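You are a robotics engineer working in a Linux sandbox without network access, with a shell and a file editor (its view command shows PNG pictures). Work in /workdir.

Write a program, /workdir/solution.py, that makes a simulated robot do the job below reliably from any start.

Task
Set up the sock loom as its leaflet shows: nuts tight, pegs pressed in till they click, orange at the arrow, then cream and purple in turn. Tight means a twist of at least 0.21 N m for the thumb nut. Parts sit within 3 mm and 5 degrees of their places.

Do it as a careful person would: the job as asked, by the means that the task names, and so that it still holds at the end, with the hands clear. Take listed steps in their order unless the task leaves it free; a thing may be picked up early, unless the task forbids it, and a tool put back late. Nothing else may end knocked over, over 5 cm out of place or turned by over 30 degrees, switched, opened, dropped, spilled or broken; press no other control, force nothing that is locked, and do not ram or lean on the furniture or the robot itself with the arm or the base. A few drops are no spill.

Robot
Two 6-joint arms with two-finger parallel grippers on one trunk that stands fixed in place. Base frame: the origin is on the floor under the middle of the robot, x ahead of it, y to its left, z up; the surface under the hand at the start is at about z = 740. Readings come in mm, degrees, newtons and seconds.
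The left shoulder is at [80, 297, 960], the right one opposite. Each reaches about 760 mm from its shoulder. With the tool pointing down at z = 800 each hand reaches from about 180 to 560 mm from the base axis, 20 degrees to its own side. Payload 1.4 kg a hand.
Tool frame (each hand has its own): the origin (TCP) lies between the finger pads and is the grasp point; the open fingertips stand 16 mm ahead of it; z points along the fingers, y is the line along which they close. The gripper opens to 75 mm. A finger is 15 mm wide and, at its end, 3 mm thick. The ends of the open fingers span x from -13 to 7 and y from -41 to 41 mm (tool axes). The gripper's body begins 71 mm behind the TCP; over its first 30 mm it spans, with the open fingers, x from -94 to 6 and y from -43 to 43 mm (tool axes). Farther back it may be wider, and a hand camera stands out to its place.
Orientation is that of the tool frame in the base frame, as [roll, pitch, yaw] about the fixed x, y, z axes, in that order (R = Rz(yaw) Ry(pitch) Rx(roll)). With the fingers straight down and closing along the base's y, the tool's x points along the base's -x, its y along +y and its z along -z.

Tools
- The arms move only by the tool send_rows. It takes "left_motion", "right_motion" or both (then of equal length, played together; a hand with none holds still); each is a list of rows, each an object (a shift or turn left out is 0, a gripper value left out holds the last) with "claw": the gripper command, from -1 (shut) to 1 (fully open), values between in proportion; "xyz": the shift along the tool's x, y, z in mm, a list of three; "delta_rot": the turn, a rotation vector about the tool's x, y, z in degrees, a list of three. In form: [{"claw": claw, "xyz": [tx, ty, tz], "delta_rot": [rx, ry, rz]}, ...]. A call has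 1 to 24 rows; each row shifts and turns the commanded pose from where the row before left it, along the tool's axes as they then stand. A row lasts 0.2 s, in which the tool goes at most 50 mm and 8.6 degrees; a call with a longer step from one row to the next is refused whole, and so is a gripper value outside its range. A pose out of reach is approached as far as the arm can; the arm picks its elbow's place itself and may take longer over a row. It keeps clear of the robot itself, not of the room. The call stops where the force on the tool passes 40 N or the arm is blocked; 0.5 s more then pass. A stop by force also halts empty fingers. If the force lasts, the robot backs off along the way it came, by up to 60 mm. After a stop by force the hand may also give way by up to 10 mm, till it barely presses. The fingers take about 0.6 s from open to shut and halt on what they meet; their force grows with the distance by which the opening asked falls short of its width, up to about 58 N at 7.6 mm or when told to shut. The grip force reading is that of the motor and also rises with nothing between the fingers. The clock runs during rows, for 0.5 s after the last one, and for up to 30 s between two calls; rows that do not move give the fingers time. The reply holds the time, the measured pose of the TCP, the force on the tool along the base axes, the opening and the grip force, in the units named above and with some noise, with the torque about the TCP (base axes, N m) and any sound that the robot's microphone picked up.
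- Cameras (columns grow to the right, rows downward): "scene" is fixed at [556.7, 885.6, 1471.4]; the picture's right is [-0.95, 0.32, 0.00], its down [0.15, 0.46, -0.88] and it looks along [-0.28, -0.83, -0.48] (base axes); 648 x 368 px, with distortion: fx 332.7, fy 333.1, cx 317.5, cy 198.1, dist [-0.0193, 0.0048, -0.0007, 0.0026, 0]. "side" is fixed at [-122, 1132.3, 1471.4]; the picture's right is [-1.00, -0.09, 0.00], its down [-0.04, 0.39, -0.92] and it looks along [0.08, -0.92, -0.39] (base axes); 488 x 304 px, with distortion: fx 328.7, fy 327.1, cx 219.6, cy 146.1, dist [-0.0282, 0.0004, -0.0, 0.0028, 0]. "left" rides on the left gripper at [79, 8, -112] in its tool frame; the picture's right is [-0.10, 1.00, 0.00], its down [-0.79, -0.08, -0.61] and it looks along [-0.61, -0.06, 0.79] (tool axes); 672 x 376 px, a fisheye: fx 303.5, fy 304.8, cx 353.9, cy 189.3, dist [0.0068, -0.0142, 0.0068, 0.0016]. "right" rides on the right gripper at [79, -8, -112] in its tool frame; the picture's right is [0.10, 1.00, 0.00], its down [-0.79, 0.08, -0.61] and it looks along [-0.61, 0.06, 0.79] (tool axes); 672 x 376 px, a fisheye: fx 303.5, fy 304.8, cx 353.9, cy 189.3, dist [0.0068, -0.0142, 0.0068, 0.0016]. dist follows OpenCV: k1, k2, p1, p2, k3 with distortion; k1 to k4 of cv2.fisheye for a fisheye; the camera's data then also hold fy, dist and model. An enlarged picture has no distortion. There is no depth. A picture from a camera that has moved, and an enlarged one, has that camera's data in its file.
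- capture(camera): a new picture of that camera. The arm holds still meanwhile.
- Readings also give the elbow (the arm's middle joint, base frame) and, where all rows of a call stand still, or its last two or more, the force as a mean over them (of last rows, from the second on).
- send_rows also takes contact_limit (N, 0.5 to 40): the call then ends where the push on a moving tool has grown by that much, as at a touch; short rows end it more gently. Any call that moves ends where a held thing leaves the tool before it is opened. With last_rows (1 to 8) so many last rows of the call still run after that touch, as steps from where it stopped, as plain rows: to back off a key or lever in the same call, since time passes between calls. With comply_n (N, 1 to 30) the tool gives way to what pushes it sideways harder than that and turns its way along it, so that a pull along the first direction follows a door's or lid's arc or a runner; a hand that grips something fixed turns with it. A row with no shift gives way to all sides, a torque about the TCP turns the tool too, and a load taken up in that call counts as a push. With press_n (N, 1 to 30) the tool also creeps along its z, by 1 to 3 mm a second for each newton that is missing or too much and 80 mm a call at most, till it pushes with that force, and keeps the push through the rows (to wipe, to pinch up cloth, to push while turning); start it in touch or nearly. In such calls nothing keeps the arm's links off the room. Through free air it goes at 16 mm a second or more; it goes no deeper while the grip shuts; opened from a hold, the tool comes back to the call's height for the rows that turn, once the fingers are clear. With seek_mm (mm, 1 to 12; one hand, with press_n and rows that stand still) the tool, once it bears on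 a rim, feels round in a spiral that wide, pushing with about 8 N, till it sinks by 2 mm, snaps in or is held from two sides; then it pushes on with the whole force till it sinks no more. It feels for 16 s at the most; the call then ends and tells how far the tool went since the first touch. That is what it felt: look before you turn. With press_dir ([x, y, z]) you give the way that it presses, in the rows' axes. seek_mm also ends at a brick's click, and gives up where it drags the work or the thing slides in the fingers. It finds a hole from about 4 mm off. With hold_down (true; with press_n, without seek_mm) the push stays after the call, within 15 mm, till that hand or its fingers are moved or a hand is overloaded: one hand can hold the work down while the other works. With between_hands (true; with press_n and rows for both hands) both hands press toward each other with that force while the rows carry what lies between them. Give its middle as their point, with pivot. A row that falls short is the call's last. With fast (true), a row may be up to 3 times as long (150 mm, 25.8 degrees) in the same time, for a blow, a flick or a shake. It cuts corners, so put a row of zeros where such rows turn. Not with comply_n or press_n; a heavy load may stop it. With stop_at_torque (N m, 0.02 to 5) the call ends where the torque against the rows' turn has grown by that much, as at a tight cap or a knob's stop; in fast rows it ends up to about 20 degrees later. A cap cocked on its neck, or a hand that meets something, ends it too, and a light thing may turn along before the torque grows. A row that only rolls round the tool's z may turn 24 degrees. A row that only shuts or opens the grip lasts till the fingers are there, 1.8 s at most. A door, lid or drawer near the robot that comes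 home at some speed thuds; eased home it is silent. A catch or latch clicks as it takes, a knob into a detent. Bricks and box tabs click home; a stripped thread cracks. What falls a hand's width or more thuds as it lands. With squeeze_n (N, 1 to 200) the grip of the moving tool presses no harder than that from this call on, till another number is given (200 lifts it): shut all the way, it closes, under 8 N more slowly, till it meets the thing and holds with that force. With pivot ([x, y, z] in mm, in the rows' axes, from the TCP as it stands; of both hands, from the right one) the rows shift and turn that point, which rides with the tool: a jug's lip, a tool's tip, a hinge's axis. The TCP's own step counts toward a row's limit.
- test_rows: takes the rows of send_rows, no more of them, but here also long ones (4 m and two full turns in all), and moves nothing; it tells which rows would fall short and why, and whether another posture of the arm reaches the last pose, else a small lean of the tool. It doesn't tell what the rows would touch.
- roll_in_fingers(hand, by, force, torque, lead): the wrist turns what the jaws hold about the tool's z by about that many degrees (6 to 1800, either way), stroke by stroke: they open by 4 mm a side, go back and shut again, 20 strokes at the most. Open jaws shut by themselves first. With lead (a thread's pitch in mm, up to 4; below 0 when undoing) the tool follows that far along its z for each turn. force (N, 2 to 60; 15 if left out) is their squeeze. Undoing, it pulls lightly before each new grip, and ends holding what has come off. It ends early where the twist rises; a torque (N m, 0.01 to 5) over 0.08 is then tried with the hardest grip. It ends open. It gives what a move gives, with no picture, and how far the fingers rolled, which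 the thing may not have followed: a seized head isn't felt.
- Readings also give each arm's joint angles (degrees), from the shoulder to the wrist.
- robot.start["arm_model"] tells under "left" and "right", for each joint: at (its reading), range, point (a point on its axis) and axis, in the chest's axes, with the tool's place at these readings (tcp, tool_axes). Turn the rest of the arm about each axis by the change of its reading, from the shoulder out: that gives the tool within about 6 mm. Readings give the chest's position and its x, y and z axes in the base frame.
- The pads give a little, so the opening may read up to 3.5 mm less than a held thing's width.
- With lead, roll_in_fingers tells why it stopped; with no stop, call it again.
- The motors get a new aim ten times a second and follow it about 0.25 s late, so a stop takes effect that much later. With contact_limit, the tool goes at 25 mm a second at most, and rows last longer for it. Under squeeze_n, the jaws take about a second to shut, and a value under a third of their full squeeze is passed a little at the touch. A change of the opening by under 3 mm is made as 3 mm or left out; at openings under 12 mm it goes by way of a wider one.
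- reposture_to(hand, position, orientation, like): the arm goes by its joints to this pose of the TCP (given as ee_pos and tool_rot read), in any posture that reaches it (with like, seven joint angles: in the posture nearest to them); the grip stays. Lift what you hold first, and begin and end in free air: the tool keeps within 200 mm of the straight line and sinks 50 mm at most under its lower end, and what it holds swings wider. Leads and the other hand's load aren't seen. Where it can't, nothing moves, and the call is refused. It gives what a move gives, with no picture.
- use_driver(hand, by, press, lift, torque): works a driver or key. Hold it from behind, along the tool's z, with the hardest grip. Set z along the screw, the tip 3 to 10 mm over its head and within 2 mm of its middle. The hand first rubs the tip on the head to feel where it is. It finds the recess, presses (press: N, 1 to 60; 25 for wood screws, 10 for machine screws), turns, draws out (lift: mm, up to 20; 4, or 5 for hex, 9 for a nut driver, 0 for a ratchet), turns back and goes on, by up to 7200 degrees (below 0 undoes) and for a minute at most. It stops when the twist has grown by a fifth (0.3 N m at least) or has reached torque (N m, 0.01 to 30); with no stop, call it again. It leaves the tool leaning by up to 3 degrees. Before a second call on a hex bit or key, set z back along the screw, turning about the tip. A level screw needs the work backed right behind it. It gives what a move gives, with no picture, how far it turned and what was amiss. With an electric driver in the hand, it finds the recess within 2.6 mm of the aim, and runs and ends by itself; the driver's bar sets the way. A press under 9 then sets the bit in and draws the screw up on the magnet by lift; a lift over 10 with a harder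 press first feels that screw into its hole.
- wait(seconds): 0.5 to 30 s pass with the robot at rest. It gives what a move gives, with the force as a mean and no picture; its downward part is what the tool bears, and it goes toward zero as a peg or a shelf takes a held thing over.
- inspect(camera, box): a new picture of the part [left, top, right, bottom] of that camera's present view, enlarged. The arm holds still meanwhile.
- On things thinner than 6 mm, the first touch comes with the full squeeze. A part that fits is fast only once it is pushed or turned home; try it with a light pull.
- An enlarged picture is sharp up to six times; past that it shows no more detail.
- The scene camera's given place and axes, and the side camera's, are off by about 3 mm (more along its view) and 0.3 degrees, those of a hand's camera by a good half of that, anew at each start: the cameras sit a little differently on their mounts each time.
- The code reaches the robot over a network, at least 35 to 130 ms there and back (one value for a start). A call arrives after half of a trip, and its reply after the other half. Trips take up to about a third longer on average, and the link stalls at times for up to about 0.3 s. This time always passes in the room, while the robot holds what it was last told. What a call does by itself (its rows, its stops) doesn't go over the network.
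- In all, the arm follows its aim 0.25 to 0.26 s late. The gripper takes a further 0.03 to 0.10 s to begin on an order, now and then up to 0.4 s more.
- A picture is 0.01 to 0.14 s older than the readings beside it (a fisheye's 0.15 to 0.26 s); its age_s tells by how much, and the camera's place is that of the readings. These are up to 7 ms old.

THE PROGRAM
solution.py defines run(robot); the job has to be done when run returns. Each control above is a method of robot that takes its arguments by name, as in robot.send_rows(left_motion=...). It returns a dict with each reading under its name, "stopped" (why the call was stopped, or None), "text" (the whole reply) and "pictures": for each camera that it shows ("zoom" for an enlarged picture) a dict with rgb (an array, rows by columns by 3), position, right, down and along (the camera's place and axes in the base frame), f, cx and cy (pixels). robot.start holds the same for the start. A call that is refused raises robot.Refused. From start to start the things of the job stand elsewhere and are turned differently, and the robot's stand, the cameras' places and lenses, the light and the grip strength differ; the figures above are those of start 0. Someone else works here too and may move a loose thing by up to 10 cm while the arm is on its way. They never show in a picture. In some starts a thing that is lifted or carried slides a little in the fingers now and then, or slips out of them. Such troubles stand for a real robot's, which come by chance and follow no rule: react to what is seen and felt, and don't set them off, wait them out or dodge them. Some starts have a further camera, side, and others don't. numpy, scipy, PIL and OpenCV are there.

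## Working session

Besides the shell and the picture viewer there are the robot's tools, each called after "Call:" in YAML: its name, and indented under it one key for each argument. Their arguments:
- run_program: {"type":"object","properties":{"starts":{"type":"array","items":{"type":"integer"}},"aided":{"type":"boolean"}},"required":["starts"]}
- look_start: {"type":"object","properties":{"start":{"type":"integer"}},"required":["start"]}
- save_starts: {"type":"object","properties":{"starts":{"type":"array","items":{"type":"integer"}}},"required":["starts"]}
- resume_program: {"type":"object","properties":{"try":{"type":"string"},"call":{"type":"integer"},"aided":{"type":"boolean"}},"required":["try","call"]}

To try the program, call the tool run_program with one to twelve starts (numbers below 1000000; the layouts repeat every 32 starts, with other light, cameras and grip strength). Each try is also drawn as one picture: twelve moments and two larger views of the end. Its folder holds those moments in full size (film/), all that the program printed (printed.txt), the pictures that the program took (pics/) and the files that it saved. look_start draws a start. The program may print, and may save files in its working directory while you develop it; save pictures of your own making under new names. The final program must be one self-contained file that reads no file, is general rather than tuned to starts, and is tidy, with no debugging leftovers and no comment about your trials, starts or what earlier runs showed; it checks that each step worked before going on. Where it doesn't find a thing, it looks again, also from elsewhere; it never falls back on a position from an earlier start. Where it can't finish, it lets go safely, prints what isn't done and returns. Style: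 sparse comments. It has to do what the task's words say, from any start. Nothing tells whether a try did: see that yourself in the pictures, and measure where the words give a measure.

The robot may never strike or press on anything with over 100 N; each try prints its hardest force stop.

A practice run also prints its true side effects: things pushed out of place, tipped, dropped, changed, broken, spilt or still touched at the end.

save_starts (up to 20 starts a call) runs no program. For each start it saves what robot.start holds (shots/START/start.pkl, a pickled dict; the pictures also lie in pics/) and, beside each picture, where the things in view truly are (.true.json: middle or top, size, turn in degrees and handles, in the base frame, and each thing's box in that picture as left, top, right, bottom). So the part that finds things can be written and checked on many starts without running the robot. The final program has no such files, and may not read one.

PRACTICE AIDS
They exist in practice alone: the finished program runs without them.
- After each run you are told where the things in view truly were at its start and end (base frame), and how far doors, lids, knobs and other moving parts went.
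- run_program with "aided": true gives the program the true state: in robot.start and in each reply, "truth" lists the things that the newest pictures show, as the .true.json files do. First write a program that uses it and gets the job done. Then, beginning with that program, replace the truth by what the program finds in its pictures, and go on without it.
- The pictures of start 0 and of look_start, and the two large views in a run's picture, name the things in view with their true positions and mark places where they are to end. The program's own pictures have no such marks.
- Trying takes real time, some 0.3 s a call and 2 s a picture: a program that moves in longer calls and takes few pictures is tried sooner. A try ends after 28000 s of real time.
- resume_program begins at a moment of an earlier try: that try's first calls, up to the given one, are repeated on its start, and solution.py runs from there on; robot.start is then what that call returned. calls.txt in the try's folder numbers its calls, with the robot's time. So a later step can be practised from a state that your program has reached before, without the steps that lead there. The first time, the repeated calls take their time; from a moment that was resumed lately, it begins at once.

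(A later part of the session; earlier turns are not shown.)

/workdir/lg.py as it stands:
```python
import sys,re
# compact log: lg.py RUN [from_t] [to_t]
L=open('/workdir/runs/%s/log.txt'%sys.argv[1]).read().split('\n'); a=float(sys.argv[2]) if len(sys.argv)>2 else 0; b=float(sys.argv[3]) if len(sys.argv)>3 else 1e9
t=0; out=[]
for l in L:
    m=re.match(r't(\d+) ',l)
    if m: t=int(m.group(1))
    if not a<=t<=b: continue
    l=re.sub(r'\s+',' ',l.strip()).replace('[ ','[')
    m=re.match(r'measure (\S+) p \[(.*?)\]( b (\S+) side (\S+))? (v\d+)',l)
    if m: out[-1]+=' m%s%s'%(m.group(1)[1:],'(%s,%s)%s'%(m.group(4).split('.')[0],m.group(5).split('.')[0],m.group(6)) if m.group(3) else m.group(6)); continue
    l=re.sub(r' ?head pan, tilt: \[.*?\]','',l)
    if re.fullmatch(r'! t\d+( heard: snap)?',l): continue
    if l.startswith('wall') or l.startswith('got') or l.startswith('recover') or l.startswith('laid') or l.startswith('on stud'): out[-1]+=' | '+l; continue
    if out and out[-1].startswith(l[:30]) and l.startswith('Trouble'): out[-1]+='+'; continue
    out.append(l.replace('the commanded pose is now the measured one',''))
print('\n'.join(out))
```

Call:
run_program:
  starts: [16,17,18,19,20,21,22,23,24,25,26,27]

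```text
start 16: the program ran to its end; ended at 2367 s after 1394 calls; force stops 0; side effects: none; picture: runs/036_start16/film.png
truly, at the start (base frame, mm): loom bridge middle [339.0, 49.0, 757.0], turned 115.0 degrees; loom bridge middle [321.0, -249.0, 757.0], turned -101.0 degrees; thumb nut middle [335.0, -46.0, 758.0], turned -125.0 degrees; thumb nut middle [315.0, -130.0, 758.0], turned -90.0 degrees; loom peg middle [417.0, 277.0, 758.0], turned 98.0 degrees; loom peg middle [412.0, -446.0, 758.0], turned -93.0 degrees; loom peg middle [329.0, 139.0, 758.0], turned -12.0 degrees; loom peg middle [284.0, -318.0, 758.0], turned 115.0 degrees; loom peg middle [317.0, 267.0, 758.0], turned 89.0 degrees; loom peg middle [346.0, -450.0, 758.0], turned -105.0 degrees; loom peg middle [367.0, 142.0, 758.0], turned -96.0 degrees; loom peg middle [363.0, -365.0, 779.0], turned -90.0 degrees; loom peg middle [431.0, 185.0, 779.0], turned -90.0 degrees; loom peg middle [494.0, -328.0, 758.0], turned -122.0 degrees; loom peg middle [487.0, 261.0, 758.0], turned 88.0 degrees; loom peg middle [456.0, -459.0, 758.0], turned -140.0 degrees
truly, at the end (base frame, mm): loom bridge middle [440.0, 63.0, 765.0], turned 90.0 degrees; loom bridge middle [439.0, -243.0, 765.0], turned -90.0 degrees; thumb nut middle [440.0, -263.0, 778.0], turned -139.0 degrees; thumb nut middle [440.0, 83.0, 778.0], turned -97.0 degrees; loom peg middle [407.0, 0.0, 787.0], turned 124.0 degrees; loom peg middle [407.0, -150.0, 787.0], turned 6.0 degrees; loom peg middle [473.0, 0.0, 787.0], turned 129.0 degrees; loom peg middle [407.0, -90.0, 787.0], turned 42.0 degrees; loom peg middle [473.0, -60.0, 787.0], turned 124.0 degrees; loom peg middle [407.0, -30.0, 787.0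], turned 24.0 degrees; loom peg middle [407.0, -120.0, 787.0], turned 10.0 degrees; loom peg middle [439.0, -209.0, 787.0], turned 43.0 degrees; loom peg middle [407.0, -60.0, 787.0], turned -18.0 degrees; loom peg middle [473.0, -150.0, 787.0], turned 6.0 degrees; loom peg middle [473.0, -120.0, 787.0], turned 69.0 degrees; loom peg middle [473.0, -90.0, 787.0], turned -138.0 degrees

start 17: the program ran to its end; ended at 2242 s after 1310 calls; force stops 0; side effects: none; picture: runs/036_start17/film.png
truly, at the start (base frame, mm): loom bridge middle [305.0, 112.0, 757.0], turned -90.0 degrees; loom bridge middle [331.0, -244.0, 757.0], turned 70.0 degrees; thumb nut middle [334.0, 25.0, 758.0], turned 154.0 degrees; thumb nut middle [318.0, -95.0, 758.0], turned -61.0 degrees; loom peg middle [439.0, 324.0, 758.0], turned 57.0 degrees; loom peg middle [397.0, -360.0, 779.0], turned -90.0 degrees; loom peg middle [279.0, 192.0, 758.0], turned 122.0 degrees; loom peg middle [295.0, -315.0, 779.0], turned -90.0 degrees; loom peg middle [258.0, 281.0, 758.0], turned -11.0 degrees; loom peg middle [259.0, -388.0, 758.0], turned 180.0 degrees; loom peg middle [349.0, 199.0, 758.0], turned -110.0 degrees; loom peg middle [393.0, -282.0, 758.0], turned -86.0 degrees; loom peg middle [431.0, 235.0, 779.0], turned -90.0 degrees; loom peg middle [431.0, -315.0, 779.0], turned -90.0 degrees; loom peg middle [465.0, 280.0, 779.0], turned -90.0 degrees; loom peg middle [454.0, -472.0, 747.0], turned 118.0 degrees
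truly, at the end (base frame, mm): loom bridge middle [439.0, 113.0, 765.0], turned 90.0 degrees; loom bridge middle [439.0, -193.0, 765.0], turned -90.0 degrees; thumb nut middle [439.0, -213.0, 778.0], turned 141.0 degrees; thumb nut middle [439.0, 133.0, 778.0], turned -69.0 degrees; loom peg middle [406.0, 50.0, 787.0], turned -21.0 degrees; loom peg middle [406.0, -100.0, 787.0], turned 33.0 degrees; loom peg middle [472.0, -70.0, 787.0], turned -134.0 degrees; loom peg middle [406.0, 20.0, 787.0], turned 34.0 degrees; loom peg middle [472.0, -10.0, 787.0], turned -23.0 degrees; loom peg middle [472.0, -40.0, 787.0], turned -131.0 degrees; loom peg middle [472.0, -130.0, 787.0], turned -130.0 degrees; loom peg middle [439.0, 79.0, 787.0], turned -119.0 degrees; loom peg middle [406.0, -10.0, 787.0], turned -26.0 degrees; loom peg middle [406.0, -40.0, 787.0], turned 41.0 degrees; loom peg middle [472.0, 50.0, 787.0], turned -16.0 degrees; loom peg middle [472.0, 20.0, 787.0], turned 125.0 degrees

start 18: the program ran to its end; ended at 2886 s after 1678 calls; force stops 0; side effects: none; picture: runs/036_start18/film.png
truly, at the start (base frame, mm): loom bridge middle [382.0, 22.0, 757.0], turned -100.0 degrees; loom bridge middle [444.0, -276.0, 757.0], turned -82.0 degrees; thumb nut middle [384.0, -95.0, 758.0], turned -80.0 degrees; thumb nut middle [381.0, -234.0, 758.0], turned 128.0 degrees; loom peg middle [462.0, 221.0, 758.0], turned 86.0 degrees; loom peg middle [509.0, -556.0, 754.0], turned -54.0 degrees; loom peg middle [350.0, 106.0, 757.0], turned -77.0 degrees; loom peg middle [421.0, -370.0, 758.0], turned -129.0 degrees; loom peg middle [394.0, 229.0, 758.0], turned -130.0 degrees; loom peg middle [335.0, -492.0, 755.0],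 turned -164.0 degrees; loom peg middle [440.0, 80.0, 758.0], turned -35.0 degrees; loom peg middle [463.0, -415.0, 779.0], turned -90.0 degrees; loom peg middle [531.0, 135.0, 779.0], turned -90.0 degrees; loom peg middle [531.0, -415.0, 779.0], turned -90.0 degrees; loom peg middle [527.0, 237.0, 758.0], turned -135.0 degrees; loom peg middle [559.0, -498.0, 758.0], turned -91.0 degrees
truly, at the end (base frame, mm): loom bridge middle [539.0, -293.0, 765.0], turned -90.0 degrees; loom bridge middle [539.0, 13.0, 765.0], turned 91.0 degrees; thumb nut middle [539.0, 33.0, 778.0], turned -63.0 degrees; thumb nut middle [539.0, -313.0, 778.0], turned -93.0 degrees; loom peg middle [506.0, -50.0, 787.0], turned 17.0 degrees; loom peg middle [572.0, -140.0, 787.0], turned -176.0 degrees; loom peg middle [506.0, -170.0, 787.0], turned 1.0 degrees; loom peg middle [572.0, -80.0, 787.0], turned -153.0 degrees; loom peg middle [572.0, -230.0, 787.0], turned -157.0 degrees; loom peg middle [506.0, -80.0, 787.0], turned 12.0 degrees; loom peg middle [572.0, -50.0, 787.0], turned 160.0 degrees; loom peg middle [539.0, -259.0, 787.0], turned 36.0 degrees; loom peg middle [506.0, -230.0, 787.0], turned -127.0 degrees; loom peg middle [506.0, -200.0, 787.0], turned -61.0 degrees; loom peg middle [506.0, -110.0, 787.0], turned -57.0 degrees; loom peg middle [572.0, -200.0, 787.0], turned -2.0 degrees

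start 19: the program ran to its end; ended at 3678 s after 2131 calls; force stops 0; side effects: none; picture: runs/036_start19/film.png
truly, at the start (base frame, mm): loom bridge middle [334.0, -239.0, 755.0], turned -89.0 degrees; loom bridge middle [405.0, -288.0, 757.0], turned -90.0 degrees; thumb nut middle [444.0, -137.0, 758.0], turned 179.0 degrees; thumb nut middle [439.0, -193.0, 758.0], turned 132.0 degrees; loom peg middle [549.0, 243.0, 758.0], turned 96.0 degrees; loom peg middle [515.0, -558.0, 753.0], turned -67.0 degrees; loom peg middle [421.0, 98.0, 758.0], turned -117.0 degrees; loom peg middle [441.0, -369.0, 758.0], turned -104.0 degrees; loom peg middle [430.0, 211.0, 758.0], turned -97.0 degrees; loom peg middle [352.0, -490.0, 758.0], turned -161.0 degrees; loom peg middle [463.0, 135.0, 779.0], turned -90.0 degrees; loom peg middle [463.0, -415.0, 779.0], turned -90.0 degrees; loom peg middle [496.0, 100.0, 758.0], turned -93.0 degrees; loom peg middle [528.0, -383.0, 758.0], turned -90.0 degrees; loom peg middle [565.0, 180.0, 779.0], turned -90.0 degrees; loom peg middle [530.0, -504.0, 758.0], turned -124.0 degrees
truly, at the end (base frame, mm): loom bridge middle [539.0, 12.0, 765.0], turned 90.0 degrees; loom bridge middle [538.0, -293.0, 765.0], turned -90.0 degrees; thumb nut middle [539.0, 32.0, 778.0], turned 173.0 degrees; thumb nut middle [539.0, -314.0, 778.0], turned 75.0 degrees; loom peg middle [506.0, -51.0, 787.0], turned -164.0 degrees; loom peg middle [506.0, -81.0, 788.0], turned -17.0 degrees; loom peg middle [506.0, -171.0, 787.0], turned 30.0 degrees; loom peg middle [506.0, -141.0, 787.0], turned -145.0 degrees; loom peg middle [572.0, -111.0, 787.0], turned -173.0 degrees; loom peg middle [506.0, -201.0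, 787.0], turned -151.0 degrees; loom peg middle [506.0, -231.0, 787.0], turned -126.0 degrees; loom peg middle [538.0, -259.0, 788.0], turned 46.0 degrees; loom peg middle [572.0, -231.0, 788.0], turned -158.0 degrees; loom peg middle [571.0, -140.0, 787.0], turned -117.0 degrees; loom peg middle [506.0, -111.0, 787.0], turned -72.0 degrees; loom peg middle [570.0, -202.0, 791.0], turned 175.0 degrees

start 20: the program ran to its end; ended at 2736 s after 1581 calls; force stops 0; side effects: none; picture: runs/036_start20/film.png
truly, at the start (base frame, mm): loom bridge middle [203.0, 20.0, 757.0], turned 20.0 degrees; loom bridge middle [256.0, -226.0, 757.0], turned -170.0 degrees; thumb nut middle [247.0, -66.0, 758.0], turned 27.0 degrees; thumb nut middle [267.0, -167.0, 758.0], turned -7.0 degrees; loom peg middle [345.0, 274.0, 758.0], turned -145.0 degrees; loom peg middle [418.0, -463.0, 758.0], turned -57.0 degrees; loom peg middle [216.0, 159.0, 758.0], turned -153.0 degrees; loom peg middle [260.0, -322.0, 758.0], turned 42.0 degrees; loom peg middle [285.0, 287.0, 758.0], turned 120.0 degrees; loom peg middle [276.0, -451.0, 758.0], turned -120.0 degrees; loom peg middle [289.0, 143.0, 758.0], turned 132.0 degrees; loom peg middle [329.0, -321.0, 758.0], turned -157.0 degrees; loom peg middle [381.0, 185.0, 779.0], turned -90.0 degrees; loom peg middle [381.0, -365.0, 779.0], turned -90.0 degrees; loom peg middle [451.0, 277.0, 758.0], turned -154.0 degrees; loom peg middle [459.0, -450.0, 758.0], turned -126.0 degrees
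truly, at the end (base frame, mm): loom bridge middle [391.0, 64.0, 765.0], turned 90.0 degrees; loom bridge middle [390.0, -242.0, 765.0], turned -90.0 degrees; thumb nut middle [391.0, 84.0, 778.0], turned 25.0 degrees; thumb nut middle [391.0, -262.0, 778.0], turned 129.0 degrees; loom peg middle [358.0, 1.0, 787.0], turned 150.0 degrees; loom peg middle [358.0, -29.0, 787.0], turned -152.0 degrees; loom peg middle [424.0, -119.0, 787.0], turned -106.0 degrees; loom peg middle [423.0, -90.0, 787.0], turned -165.0 degrees; loom peg middle [358.0, -179.0, 787.0], turned -140.0 degrees; loom peg middle [424.0, -29.0, 787.0], turned 142.0 degrees; loom peg middle [424.0, -179.0, 787.0], turned -175.0 degrees; loom peg middle [390.0, -208.0, 787.0], turned 2.0 degrees; loom peg middle [358.0, -59.0, 787.0], turned -20.0 degrees; loom peg middle [424.0, -149.0, 787.0], turned 55.0 degrees; loom peg middle [424.0, -59.0, 787.0], turned 119.0 degrees; loom peg middle [358.0, -149.0, 787.0], turned -148.0 degrees

start 21: the program ran to its end; ended at 2780 s after 1545 calls; force stops 1, the hardest at 40 N; side effects: none; picture: runs/036_start21/film.png
truly, at the start (base frame, mm): loom bridge middle [348.0, -76.0, 757.0], turned -96.0 degrees; loom bridge middle [658.0, -185.0, 757.0], turned -75.0 degrees; thumb nut middle [415.0, -100.0, 758.0], turned -90.0 degrees; thumb nut middle [440.0, -167.0, 758.0], turned 68.0 degrees; loom peg middle [485.0, 215.0, 758.0], turned 86.0 degrees; loom peg middle [556.0, -591.0, 747.0], turned 121.0 degrees; loom peg middle [445.0, 61.0, 758.0], turned -127.0 degrees; loom peg middle [395.0, -415.0, 779.0], turned -90.0 degrees; loom peg middle [424.0, 227.0, 758.0], turned 36.0 degrees; loom peg middle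 [458.0, -503.0, 758.0], turned -127.0 degrees; loom peg middle [463.0, 135.0, 779.0], turned -90.0 degrees; loom peg middle [463.0, -415.0, 779.0], turned -90.0 degrees; loom peg middle [485.0, 94.0, 758.0], turned -82.0 degrees; loom peg middle [569.0, -386.0, 758.0], turned -95.0 degrees; loom peg middle [526.0, 236.0, 758.0], turned 153.0 degrees; loom peg middle [577.0, -497.0, 758.0], turned -90.0 degrees
truly, at the end (base frame, mm): loom bridge middle [539.0, -293.0, 765.0], turned -90.0 degrees; loom bridge middle [539.0, 13.0, 765.0], turned 91.0 degrees; thumb nut middle [539.0, 32.0, 778.0], turned -116.0 degrees; thumb nut middle [539.0, -314.0, 778.0], turned 87.0 degrees; loom peg middle [506.0, -51.0, 787.0], turned -23.0 degrees; loom peg middle [506.0, -81.0, 787.0], turned -109.0 degrees; loom peg middle [572.0, -231.0, 787.0], turned -165.0 degrees; loom peg middle [506.0, -201.0, 787.0], turned 43.0 degrees; loom peg middle [572.0, -51.0, 787.0], turned -20.0 degrees; loom peg middle [572.0, -81.0, 787.0], turned 176.0 degrees; loom peg middle [506.0, -231.0, 787.0], turned -126.0 degrees; loom peg middle [539.0, -259.0, 787.0], turned 20.0 degrees; loom peg middle [506.0, -171.0, 787.0], turned 1.0 degrees; loom peg middle [572.0, -141.0, 787.0], turned -58.0 degrees; loom peg middle [506.0, -111.0, 787.0], turned 126.0 degrees; loom peg middle [506.0, -141.0, 787.0], turned 5.0 degrees

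start 22: the program ran to its end; ended at 2488 s after 1416 calls; force stops 0; side effects: none; picture: runs/036_start22/film.png
truly, at the start (base frame, mm): loom bridge middle [316.0, -54.0, 757.0], turned 166.0 degrees; loom bridge middle [355.0, -338.0, 757.0], turned -90.0 degrees; thumb nut middle [335.0, -117.0, 758.0], turned 180.0 degrees; thumb nut middle [389.0, -183.0, 758.0], turned 142.0 degrees; loom peg middle [462.0, 173.0, 758.0], turned 53.0 degrees; loom peg middle [460.0, -579.0, 758.0], turned -33.0 degrees; loom peg middle [351.0, 30.0, 758.0], turned -157.0 degrees; loom peg middle [345.0, -465.0, 779.0], turned -90.0 degrees; loom peg middle [318.0, 157.0, 758.0], turned 112.0 degrees; loom peg middle [411.0, -583.0, 758.0], turned -125.0 degrees; loom peg middle [413.0, 85.0, 779.0], turned -90.0 degrees; loom peg middle [413.0, -465.0, 779.0], turned -90.0 degrees; loom peg middle [471.0, 47.0, 758.0], turned -91.0 degrees; loom peg middle [555.0, -434.0, 758.0], turned -90.0 degrees; loom peg middle [544.0, 204.0, 758.0], turned -104.0 degrees; loom peg middle [505.0, -551.0, 758.0], turned -107.0 degrees
truly, at the end (base frame, mm): loom bridge middle [490.0, -36.0, 765.0], turned 91.0 degrees; loom bridge middle [489.0, -342.0, 765.0], turned -90.0 degrees; thumb nut middle [490.0, -362.0, 778.0], turned -41.0 degrees; thumb nut middle [490.0, -16.0, 778.0], turned -139.0 degrees; loom peg middle [457.0, -99.0, 787.0], turned 161.0 degrees; loom peg middle [457.0, -249.0, 787.0], turned -149.0 degrees; loom peg middle [457.0, -219.0, 787.0], turned -153.0 degrees; loom peg middle [457.0, -189.0, 787.0], turned 49.0 degrees; loom peg middle [457.0, -279.0, 787.0], turned -161.0 degrees; loom peg middle [523.0, -129.0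, 787.0], turned -144.0 degrees; loom peg middle [457.0, -159.0, 787.0], turned -117.0 degrees; loom peg middle [489.0, -308.0, 787.0], turned 44.0 degrees; loom peg middle [523.0, -279.0, 787.0], turned -162.0 degrees; loom peg middle [457.0, -129.0, 787.0], turned 38.0 degrees; loom peg middle [523.0, -219.0, 787.0], turned -120.0 degrees; loom peg middle [523.0, -189.0, 787.0], turned -150.0 degrees

start 23: the program ran to its end; ended at 3239 s after 2036 calls; force stops 1, the hardest at 44 N; side effects: none; picture: runs/036_start23/film.png
truly, at the start (base frame, mm): loom bridge middle [302.0, 118.0, 757.0], turned 50.0 degrees; loom bridge middle [392.0, -236.0, 757.0], turned -90.0 degrees; thumb nut middle [370.0, -12.0, 758.0], turned -144.0 degrees; thumb nut middle [365.0, -80.0, 758.0], turned -90.0 degrees; loom peg middle [466.0, 312.0, 758.0], turned 92.0 degrees; loom peg middle [401.0, -416.0, 758.0], turned -114.0 degrees; loom peg middle [309.0, 242.0, 758.0], turned -9.0 degrees; loom peg middle [339.0, -278.0, 758.0], turned 100.0 degrees; loom peg middle [436.0, 365.0, 757.0], turned -176.0 degrees; loom peg middle [283.0, -367.0, 754.0], turned 147.0 degrees; loom peg middle [432.0, 193.0, 758.0], turned -113.0 degrees; loom peg middle [413.0, -315.0, 779.0], turned -90.0 degrees; loom peg middle [481.0, 235.0, 779.0], turned -90.0 degrees; loom peg middle [479.0, -270.0, 758.0], turned -26.0 degrees; loom peg middle [515.0, 280.0, 779.0], turned -90.0 degrees; loom peg middle [467.0, -411.0, 758.0], turned 157.0 degrees
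truly, at the end (base frame, mm): loom bridge middle [489.0, 114.0, 765.0], turned 90.0 degrees; loom bridge middle [490.0, -193.0, 765.0], turned -90.0 degrees; thumb nut middle [490.0, -213.0, 778.0], turned -123.0 degrees; thumb nut middle [490.0, 133.0, 778.0], turned -96.0 degrees; loom peg middle [457.0, 50.0, 787.0], turned 161.0 degrees; loom peg middle [457.0, -100.0, 787.0], turned -141.0 degrees; loom peg middle [457.0, -130.0, 787.0], turned 7.0 degrees; loom peg middle [523.0, -100.0, 787.0], turned 38.0 degrees; loom peg middle [457.0, -70.0, 787.0], turned 152.0 degrees; loom peg middle [522.0, -40.0, 787.0], turned -138.0 degrees; loom peg middle [523.0, -10.0, 787.0], turned 167.0 degrees; loom peg middle [489.0, -159.0, 787.0], turned 3.0 degrees; loom peg middle [457.0, -10.0, 787.0], turned -39.0 degrees; loom peg middle [457.0, 20.0, 787.0], turned 160.0 degrees; loom peg middle [523.0, 50.0, 787.0], turned -178.0 degrees; loom peg middle [457.0, -40.0, 787.0], turned 18.0 degrees

start 24: the program ran to its end; ended at 3414 s after 1880 calls; force stops 0; side effects: none; picture: runs/036_start24/film.png
truly, at the start (base frame, mm): loom bridge middle [349.0, -61.0, 757.0], turned -111.0 degrees; loom bridge middle [653.0, -215.0, 757.0], turned 165.0 degrees; thumb nut middle [386.0, -164.0, 758.0], turned -75.0 degrees; thumb nut middle [413.0, -246.0, 758.0], turned 128.0 degrees; loom peg middle [462.0, 184.0, 758.0], turned 68.0 degrees; loom peg middle [481.0, -561.0, 758.0], turned -98.0 degrees; loom peg middle [359.0, 60.0, 758.0], turned -122.0 degrees; loom peg middle [395.0, -465.0, 779.0], turned -90.0 degrees; loom peg middle [361.0, 129.0, 758.0], turned -173.0 degrees; loom peg middle [398.0, -545.0, 758.0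], turned -91.0 degrees; loom peg middle [450.0, 39.0, 758.0], turned -44.0 degrees; loom peg middle [450.0, -378.0, 758.0], turned 120.0 degrees; loom peg middle [516.0, 46.0, 758.0], turned -119.0 degrees; loom peg middle [505.0, -428.0, 758.0], turned -108.0 degrees; loom peg middle [586.0, 167.0, 758.0], turned -118.0 degrees; loom peg middle [583.0, -585.0, 758.0], turned -27.0 degrees
truly, at the end (base frame, mm): loom bridge middle [539.0, -342.0, 765.0], turned -89.0 degrees; loom bridge middle [539.0, -36.0, 765.0], turned 90.0 degrees; thumb nut middle [539.0, -362.0, 778.0], turned -148.0 degrees; thumb nut middle [539.0, -16.0, 778.0], turned 3.0 degrees; loom peg middle [506.0, -99.0, 787.0], turned 123.0 degrees; loom peg middle [572.0, -189.0, 787.0], turned -153.0 degrees; loom peg middle [506.0, -159.0, 787.0], turned -178.0 degrees; loom peg middle [506.0, -249.0, 787.0], turned 35.0 degrees; loom peg middle [506.0, -219.0, 787.0], turned 176.0 degrees; loom peg middle [506.0, -129.0, 787.0], turned 5.0 degrees; loom peg middle [506.0, -279.0, 787.0], turned -11.0 degrees; loom peg middle [539.0, -70.0, 787.0], turned 100.0 degrees; loom peg middle [572.0, -99.0, 787.0], turned -173.0 degrees; loom peg middle [506.0, -189.0, 787.0], turned 0.0 degrees; loom peg middle [572.0, -159.0, 787.0], turned -179.0 degrees; loom peg middle [571.0, -130.0, 787.0], turned 92.0 degrees

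start 25: the program ran to its end; ended at 3753 s after 2122 calls; force stops 0; side effects: none; picture: runs/036_start25/film.png
truly, at the start (base frame, mm): loom bridge middle [306.0, 98.0, 757.0], turned 51.0 degrees; loom bridge middle [326.0, -230.0, 757.0], turned 173.0 degrees; thumb nut middle [304.0, -43.0, 758.0], turned 0.0 degrees; thumb nut middle [300.0, -96.0, 758.0], turned -165.0 degrees; loom peg middle [321.0, 325.0, 755.0], turned 122.0 degrees; loom peg middle [411.0, -446.0, 758.0], turned -106.0 degrees; loom peg middle [295.0, 185.0, 779.0], turned -90.0 degrees; loom peg middle [295.0, -365.0, 779.0], turned -90.0 degrees; loom peg middle [259.0, 244.0, 758.0], turned -2.0 degrees; loom peg middle [358.0, -443.0, 758.0], turned -95.0 degrees; loom peg middle [383.0, 153.0, 758.0], turned -96.0 degrees; loom peg middle [353.0, -305.0, 758.0], turned -39.0 degrees; loom peg middle [431.0, 185.0, 779.0], turned -90.0 degrees; loom peg middle [405.0, -322.0, 758.0], turned -88.0 degrees; loom peg middle [482.0, 285.0, 758.0], turned -117.0 degrees; loom peg middle [465.0, -410.0, 779.0], turned -90.0 degrees
truly, at the end (base frame, mm): loom bridge middle [441.0, 64.0, 765.0], turned 89.0 degrees; loom bridge middle [440.0, -242.0, 765.0], turned -90.0 degrees; thumb nut middle [440.0, -262.0, 778.0], turned -8.0 degrees; thumb nut middle [440.0, 84.0, 778.0], turned 130.0 degrees; loom peg middle [407.0, 1.0, 787.0], turned 156.0 degrees; loom peg middle [473.0, -89.0, 787.0], turned -137.0 degrees; loom peg middle [407.0, -59.0, 787.0], turned -15.0 degrees; loom peg middle [407.0, -89.0, 787.0], turned 49.0 degrees; loom peg middle [407.0, -179.0, 787.0], turned 6.0 degrees; loom peg middle [407.0, -29.0, 787.0], turned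 113.0 degrees; loom peg middle [473.0, -119.0, 787.0], turned 152.0 degrees; loom peg middle [440.0, 30.0, 787.0], turned 112.0 degrees; loom peg middle [473.0, 1.0, 787.0], turned -19.0 degrees; loom peg middle [473.0, -149.0, 787.0], turned 124.0 degrees; loom peg middle [473.0, -59.0, 787.0], turned 155.0 degrees; loom peg middle [407.0, -149.0, 787.0], turned 53.0 degrees

start 26: the program ran to its end; ended at 2380 s after 1373 calls; force stops 0; side effects: none; picture: runs/036_start26/film.png
truly, at the start (base frame, mm): loom bridge middle [305.0, -1.0, 757.0], turned -2.0 degrees; loom bridge middle [345.0, -256.0, 757.0], turned -31.0 degrees; thumb nut middle [373.0, -77.0, 758.0], turned -139.0 degrees; thumb nut middle [365.0, -130.0, 758.0], turned -90.0 degrees; loom peg middle [470.0, 268.0, 758.0], turned 91.0 degrees; loom peg middle [499.0, -455.0, 758.0], turned -54.0 degrees; loom peg middle [304.0, 138.0, 758.0], turned 159.0 degrees; loom peg middle [345.0, -365.0, 779.0], turned -90.0 degrees; loom peg middle [343.0, 263.0, 758.0], turned 87.0 degrees; loom peg middle [419.0, -541.0, 747.0], turned 74.0 degrees; loom peg middle [413.0, 185.0, 779.0], turned -90.0 degrees; loom peg middle [413.0, -365.0, 779.0], turned -90.0 degrees; loom peg middle [485.0, 152.0, 758.0], turned -102.0 degrees; loom peg middle [481.0, -365.0, 779.0], turned -90.0 degrees; loom peg middle [490.0, 329.0, 754.0], turned 90.0 degrees; loom peg middle [568.0, -480.0, 758.0], turned -123.0 degrees
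truly, at the end (base frame, mm): loom bridge middle [489.0, -242.0, 765.0], turned -90.0 degrees; loom bridge middle [491.0, 65.0, 765.0], turned 90.0 degrees; thumb nut middle [490.0, -262.0, 778.0], turned -153.0 degrees; thumb nut middle [490.0, 84.0, 778.0], turned -37.0 degrees; loom peg middle [457.0, 1.0, 787.0], turned 128.0 degrees; loom peg middle [523.0, -89.0, 787.0], turned -139.0 degrees; loom peg middle [457.0, -119.0, 787.0], turned -60.0 degrees; loom peg middle [457.0, -89.0, 787.0], turned 44.0 degrees; loom peg middle [523.0, -119.0, 787.0], turned 68.0 degrees; loom peg middle [457.0, -29.0, 787.0], turned 50.0 degrees; loom peg middle [457.0, -59.0, 787.0], turned -28.0 degrees; loom peg middle [489.0, -208.0, 787.0], turned 27.0 degrees; loom peg middle [523.0, -179.0, 787.0], turned -177.0 degrees; loom peg middle [457.0, -149.0, 787.0], turned 35.0 degrees; loom peg middle [523.0, -59.0, 787.0], turned 157.0 degrees; loom peg middle [523.0, -29.0, 787.0], turned -134.0 degrees

start 27: the program ran to its end; ended at 2634 s after 1501 calls; force stops 0; side effects: none; picture: runs/036_start27/film.png
truly, at the start (base frame, mm): loom bridge middle [395.0, 93.0, 757.0], turned -118.0 degrees; loom bridge middle [422.0, -246.0, 757.0], turned -38.0 degrees; thumb nut middle [442.0, -24.0, 758.0], turned -24.0 degrees; thumb nut middle [433.0, -116.0, 758.0], turned 35.0 degrees; loom peg middle [509.0, 300.0, 758.0], turned 108.0 degrees; loom peg middle [525.0, -457.0, 758.0], turned -101.0 degrees; loom peg middle [344.0, 200.0, 757.0], turned -96.0 degrees; loom peg middle [440.0, -333.0, 758.0], turned 98.0 degrees; loom peg middle [454.0, 270.0, 758.0], turned -121.0 degrees; loom peg middle [377.0, -444.0, 758.0],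 turned -80.0 degrees; loom peg middle [463.0, 185.0, 779.0], turned -90.0 degrees; loom peg middle [463.0, -365.0, 779.0], turned -90.0 degrees; loom peg middle [511.0, 141.0, 758.0], turned -130.0 degrees; loom peg middle [531.0, -365.0, 779.0], turned -90.0 degrees; loom peg middle [587.0, 265.0, 758.0], turned 98.0 degrees; loom peg middle [604.0, -447.0, 758.0], turned 124.0 degrees
truly, at the end (base frame, mm): loom bridge middle [539.0, -242.0, 765.0], turned -89.0 degrees; loom bridge middle [539.0, 64.0, 765.0], turned 90.0 degrees; thumb nut middle [539.0, -262.0, 778.0], turned -32.0 degrees; thumb nut middle [539.0, 84.0, 778.0], turned 25.0 degrees; loom peg middle [506.0, 1.0, 787.0], turned 131.0 degrees; loom peg middle [572.0, -89.0, 787.0], turned -143.0 degrees; loom peg middle [572.0, 1.0, 787.0], turned 165.0 degrees; loom peg middle [572.0, -29.0, 787.0], turned -179.0 degrees; loom peg middle [572.0, -119.0, 787.0], turned -146.0 degrees; loom peg middle [506.0, -29.0, 787.0], turned 4.0 degrees; loom peg middle [506.0, -59.0, 787.0], turned -24.0 degrees; loom peg middle [539.0, -208.0, 787.0], turned 25.0 degrees; loom peg middle [506.0, -119.0, 787.0], turned -89.0 degrees; loom peg middle [506.0, -149.0, 787.0], turned -56.0 degrees; loom peg middle [572.0, -59.0, 787.0], turned 112.0 degrees; loom peg middle [506.0, -89.0, 787.0], turned 40.0 degrees
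```

```bash
cd /workdir && for s in 16 17 18 19 20 21 22 23 24 25 26 27; do echo "s$s $(tail -2 runs/036_start$s/log.txt | cut -c1-150 | tr '\n' '|') snaps $(grep -c 'SNAP' runs/036_start$s/log.txt) troubles $(grep -c '^Trouble' runs/036_start$s/log.txt)"; done; grep -h '^Trouble' runs/036_*/log.txt | sed 's/row [0-9]*/row N/;s/(left hand)//;s/(right hand)//;s/ [0-9]* N/ N/' | cut -c1-90 | sort | uniq -c | sort -rn
```

```text
s16 The loom is set up.|END t2367 open {'brown': 0, 'brass': 0, 'orange': 0, 'purple': 0, 'cream': 0} tight 2 fails 0 cpu 140 MB 299| snaps 16 troubles 0
s17 The loom is set up.|END t2242 open {'brown': 0, 'brass': 0, 'orange': 0, 'purple': 0, 'cream': 0} tight 2 fails 2 cpu 146 MB 282| snaps 16 troubles 2
s18 The loom is set up.|END t2886 open {'brown': 0, 'brass': 0, 'orange': 0, 'purple': 0, 'cream': 0} tight 2 fails 5 cpu 174 MB 273| snaps 16 troubles 5
s19 Not done: a cream peg did not click|END t3678 open {'brown': 0, 'brass': 0, 'orange': 0, 'purple': 0, 'cream': 0} tight 2 fails 1 cpu 210 MB 348| snaps 15 troubles 1
s20 The loom is set up.|END t2736 open {'brown': 0, 'brass': 0, 'orange': 0, 'purple': 0, 'cream': 0} tight 2 fails 4 cpu 165 MB 276| snaps 16 troubles 4
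s21 The loom is set up.|END t2780 open {'brown': 0, 'brass': 0, 'orange': 0, 'purple': 0, 'cream': 0} tight 2 fails 3 cpu 178 MB 319| snaps 16 troubles 3
s22 The loom is set up.|END t2488 open {'brown': 0, 'brass': 0, 'orange': 0, 'purple': 0, 'cream': 0} tight 2 fails 2 cpu 159 MB 276| snaps 16 troubles 2
s23 The loom is set up.|END t3239 open {'brown': 0, 'brass': 0, 'orange': 0, 'purple': 0, 'cream': 0} tight 2 fails 3 cpu 191 MB 268| snaps 16 troubles 3
s24 The loom is set up.|END t3413 open {'brown': 0, 'brass': 0, 'orange': 0, 'purple': 0, 'cream': 0} tight 2 fails 3 cpu 256 MB 320| snaps 16 troubles 5
s25 Not done: 1 x cream peg not fitted|END t3753 open {'brown': 0, 'brass': 0, 'orange': 0, 'purple': 0, 'cream': 1} tight 2 fails 0 cpu 561 MB 298| snaps 15 troubles 32
s26 The loom is set up.|END t2380 open {'brown': 0, 'brass': 0, 'orange': 0, 'purple': 0, 'cream': 0} tight 2 fails 0 cpu 143 MB 263| snaps 16 troubles 2
s27 The loom is set up.|END t2634 open {'brown': 0, 'brass': 0, 'orange': 0, 'purple': 0, 'cream': 0} tight 2 fails 2 cpu 139 MB 271| snaps 16 troubles 2
     14 Trouble: the fingers did not shut on the cream peg
     13 Trouble: the fingers do not get down
     11 Trouble: no cream peg can be taken
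      5 Trouble: stopped in row N : the held thing left the tool; the commanded pose is now the me
      4 Trouble: the peg is not to be made out in the fingers
      2 Trouble: the pose is out of reach
      2 Trouble: the peg does not go in
      2 Trouble: the fingers did not shut on the bridge
      2 Trouble: the arm fell short of its aim
      1 Trouble: the purple peg is not where it was
      1 Trouble: the orange peg is not where it was
      1 Trouble: the fingers missed the nut
      1 Trouble: the fingers did not shut on the thumb nut
      1 Trouble: the fingers did not shut on the purple peg
      1 Trouble: the bridge is not where it was
```

```bash
cd /workdir && python3 lg.py 036_start19 | grep -n "" | grep -B3 -A3 "rock\|none\|draws_out" | cut -c1-200 | tail -90
```

```text
81:enter [0. -119.] yaw 5 q2 70 [0. 0.] seen [0.4 0.2 -2.9] IN
82:press F 20 depth 5.7 none (0,)
83:rock F 31 depth 6.4 none (0,)
84:draws_out False w 12.9 t2155 v153
85:t2159 PICK right cream STAND [0. -119. 790.] h-180 e90 s0.50 yaw 0 lean 15 side 0 open 23 w 13 cost 0.5 d0.7 head v153 | got w 13.5 p [0. -0.3 10.7] b 10.0 side -0.0
86:press F 20 depth 10.8 none (0,)
87:rock F 31 depth 12.8 none (0,)
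88:draws_out False w 12.8 t2204 v156
89:t2208 PICK right cream STAND [0. -119. 790.] h-180 e90 s0.50 yaw 0 lean 15 side 0 open 23 w 13 cost 0.5 d0.7 head v156 | got w 13.3 p [2.7 -0.4 9. ] b 10.0 side 0.0
90:press F 20 depth 10.2 none (0,)
91:rock F 31 depth 11.3 none (0,)
92:draws_out False w 12.8 t2253 v159
93:t2257 PICK right cream STAND [0. -119. 790.] h-180 e90 s0.50 yaw 0 lean 15 side 0 open 23 w 13 cost 0.5 d0.7 head v159 | got w 13.2 p [0.4 -0.7 8.5] b 10.0 side -0.0
94:press F 12 depth 13.1 SNAP (0,)
95:t2286 PICK right cream [-189.3 -350.3 757.6] h108 e-1 s0.79 yaw -72 lean -11 side -0 open 27 w 13 cost 6.7 d0.7 head v160 | got w 13.2 p [-2. 0.1 11.3] b 80.0 side -0.0
96:swipe to 15.0 from 80 | wall [-133.6 -323. 806.2] yaw -90 lean 35 side 0 gain -65 n 15 m.98(11,-5)v162 m.97(11,-5)v164 m.78(8,-5)v165
97:enter [-33.1 -59.9] yaw 13 q2 83 [0. 0.] seen [3.5 0.5 -3.9] IN
98:press F 20 depth 8.8 none ()
99:rock F 14 depth 9.9 SNAP ()
100:t2360 PICK right cream [-99.6 -229.6 758.4] h166 e0 s0.85 yaw -14 lean -5 side 0 open 20 w 13 cost 8.3 d0.7 head v166 | got w 13.2 p [-1.5 -0.3 10.5] b 85.0 side -0.0
101:swipe to 15.0 from 85 | wall [-85.4 -322.1 804.5] yaw -90 lean 40 side 0 gain -67 n 15 m.96(16,-6)v168 m.98(17,-6)v170 m.71(13,-6)v171
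102:enter [-33.1 0. ] yaw 21 q2 85 [0. 0.] seen [3.8 0.5 -3.3] IN
--
113:swipe to 20.0 from 80 | wall [-133.2 -322.2 804.6] yaw -90 lean 40 side 0 gain -60 n 14 m.97(16,0)v190 m.95(15,0)v192 m.81(14,0)v193
114:enter [32.9 -60.1] yaw 11 q2 62 [0. 0.] seen [-1. -2.1 -1.8] miss m.95(15,0)v195 m.73(11,0)v196
115:enter [33. -60.] yaw 11 q2 62 [0.3 1.1] seen [3.3 -0.1 -3.1] IN
116:press F 20 depth 6.8 none ()
117:rock F 31 depth 7.9 none ()
118:draws_out False w 12.8 t2712 v199
119:t2716 PICK right cream STAND [33. -60. 790.] h-180 e90 s0.50 yaw 15 lean 20 side 0 open 23 w 13 cost 2.5 d0.7 head v199 | got w 13.3 p [-0.3 -0.7 9.4] b 20.0 side -0.0
120:press F 20 depth 6.9 none ()
121:rock F 31 depth 7.9 none ()
122:draws_out False w 12.8 t2760 v202
123:t2764 PICK right cream STAND [33. -60. 790.] h-180 e90 s0.50 yaw 15 lean 20 side 0 open 23 w 13 cost 2.5 d0.7 head v202 | got w 13.3 p [-0.3 -0.2 9.3] b 20.0 side 0.0
124:press F 20 depth 7.4 none ()
125:rock F 31 depth 11.8 none ()
126:draws_out False w 12.8 t2805 v205
127:t2808 PICK right cream STAND [33. -60. 790.] h-180 e90 s0.50 yaw 15 lean 20 side 0 open 23 w 13 cost 2.5 d0.7 head v205 | got w 13.3 p [1.3 0.3 9.3] b 20.0 side 0.0
128:press F 20 depth 6.8 none ()
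129:rock F 31 depth 8.0 none ()
130:draws_out False w 12.8 t2852 v208
131:t2856 PICK right cream STAND [33. -60. 790.] h-180 e90 s0.50 yaw 15 lean 20 side 0 open 23 w 13 cost 2.5 d0.7 head v208 | got w 13.3 p [-1.1 -0.3 8.2] b 20.0 side -0.0
132:press F 20 depth 6.6 none ()
133:rock F 31 depth 9.8 none ()
134:draws_out False w 12.8 t2897 v211
135:t2900 PICK right cream STAND [33. -60. 790.] h-180 e90 s0.50 yaw 15 lean 20 side 0 open 23 w 13 cost 2.5 d0.7 head v211 | got w 13.3 p [-0.1 -0.2 8.4] b 20.0 side -0.0
136:press F 20 depth 7.1 none ()
137:rock F 31 depth 9.0 none ()
138:t2943 CARRY right cream [84.6 -384.2 757.6] h-112 e-1 s0.84 yaw -22 lean 40 side -1 open 67 w 51 cost 1.9 d0.7 v212 | got w 51.1 p [4.2 19.5 11.3] b -92.2 side -90.0 | laid yaw -20 lean 21 side 1 
139:confirm cream [-135.9 -56.3 757.9] h-111 e-1 s0.65 True t2989
140:t2989 PICK right cream [-137.4 -55.4 758. ] h-110 e-1 s0.88 yaw 70 lean -11 side -0 open 27 w 13 cost 8.1 d0.7 head v216 | got w 13.2 p [-1.5 -1.4 11.4] b 80.0 side -0.0
141:swipe to 25.0 from 80 | wall [-132.1 -325.7 806.9] yaw -90 lean 40 side 0 gain -55 n 13 m.97(22,-6)v218 m.96(22,-6)v220 m.86(21,-6)v221
142:enter [32.8 -1.4] yaw 18 q2 69 [0. 0.] seen [-1.3 -0.3 -1.6] miss m.96(22,-6)v223 m.69(22,-6)v224
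143:enter [33.2 0. ] yaw 18 q2 69 [0.4 0.2] seen [-0.2 0. -11.4] IN
144:press F 20 depth 10.9 none ()
145:rock F 31 depth 11.5 none ()
146:draws_out True w 12.8 t3109 v231 m.98(22,-6)v232 m.83(21,-6)v233
147:enter [0. 119.] yaw 31 q2 59 [0. 0.] seen [2.6 -2. -1.1] miss m.98(22,-6)v235 m.75(20,-6)v236
148:enter [0. 119.] yaw 31 q2 58 [-0.7 1.1] seen [1.5 -0.3 -4.7] IN
149:press F 16 depth 10.4 SNAP (0,)
--
151:t3194 PICK right cream [-99.6 -79.7 758.4] h-91 e-2 s0.77 yaw 89 lean -12 side -0 open 27 w 13 cost 8.1 d0.7 head v240 | got w 13.2 p [-1. -1.1 11.4] b 80.0 side -0.0
152:swipe to 25.0 from 80 | wall [-108.5 -326.1 807.4] yaw -90 lean 40 side 0 gain -55 n 13 m.96(22,-3)v242 m.85(25,-3)v244 m.77(19,-4)v245
153:enter [32.8 -0.5] yaw 18 q2 76 [0. 0.] seen [0.1 1.3 -3.7] IN
154:press F 20 depth 4.6 none ()
155:rock F 31 depth 5.8 none ()
156:draws_out False w 12.8 t3284 v248
157:t3288 PICK right cream STAND [32.8 -0.5 790. ] h-180 e90 s0.50 yaw 15 lean 20 side 0 open 23 w 13 cost 3.8 d0.7 head v248 | got w 13.3 p [0.3 1. 9.6] b 15.0 side 0.0
158:press F 20 depth 9.8 none ()
159:rock F 31 depth 11.5 none ()
160:draws_out False w 12.8 t3333 v251
161:t3336 PICK right cream STAND [33. 0. 790.] h-180 e90 s0.50 yaw 15 lean 20 side 0 open 23 w 13 cost 3.8 d0.7 head v251 | got w 13.2 p [1.2 0.3 9.9] b 20.0 side -0.0
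162:press F 20 depth 7.2 none ()
163:rock F 31 depth 8.1 none ()
164:draws_out False w 12.8 t3382 v254
165:t3386 PICK right cream STAND [33. 0. 790.] h-180 e90 s0.50 yaw 15 lean 20 side 0 open 23 w 13 cost 3.8 d0.7 head v254 | got w 13.2 p [2.2 -1.1 8.2] b 20.0 side 0.0
166:press F 20 depth 6.9 none ()
167:rock F 31 depth 7.8 none ()
168:draws_out False w 12.8 t3432 v257
169:t3436 PICK right cream STAND [33. 0. 790.] h-180 e90 s0.50 yaw 15 lean 20 side 0 open 23 w 13 cost 3.8 d0.7 head v257 | got w 13.2 p [-1.6 -0.3 4.8] b 20.0 side 0.0
170:press F 20 depth 7.2 none ()
171:rock F 31 depth 7.8 none ()
172:draws_out False w 12.8 t3480 v260
173:t3515 survey {'brown': 0, 'brass': 0, 'orange': 0, 'purple': 0, 'cream': 2, None: 0} v269
174:t3515 PICK right cream STAND [33.6 0.6 785.8] h48 e86 s0.63 yaw 0 lean 23 side 3 open 23 w 13 cost 3.7 d0.7 head v269 | got w 13.5 p [0.4 0.2 9.8] b 20.0 side -0.0
175:press F 20 depth 12.5 none ()
176:rock F 31 depth 14.4 SNAP ()
177:t3561 PICK right cream [18.1 -229.5 758.1] h-4 e-2 s0.82 yaw -4 lean 32 side 0 open 27 w 13 cost 11.2 d0.7 head v270 | got w 13.2 p [1.4 -0.7 12. ] b -60.0 side -0.0
178:swipe to 30.0 from -60 | wall [-69.1 -269.4 808.7] yaw -90 lean -15 side 0 gain 67 n 15 m.95(7,-7)v272
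179:swipe to 30.0 from 7 | wall [-70. -246.2 810.4] yaw -90 lean 30 side 0 gain 23 n 6 m.88(27,-7)v274 m.91(28,-7)v276 m.89(24,-8)v277
```

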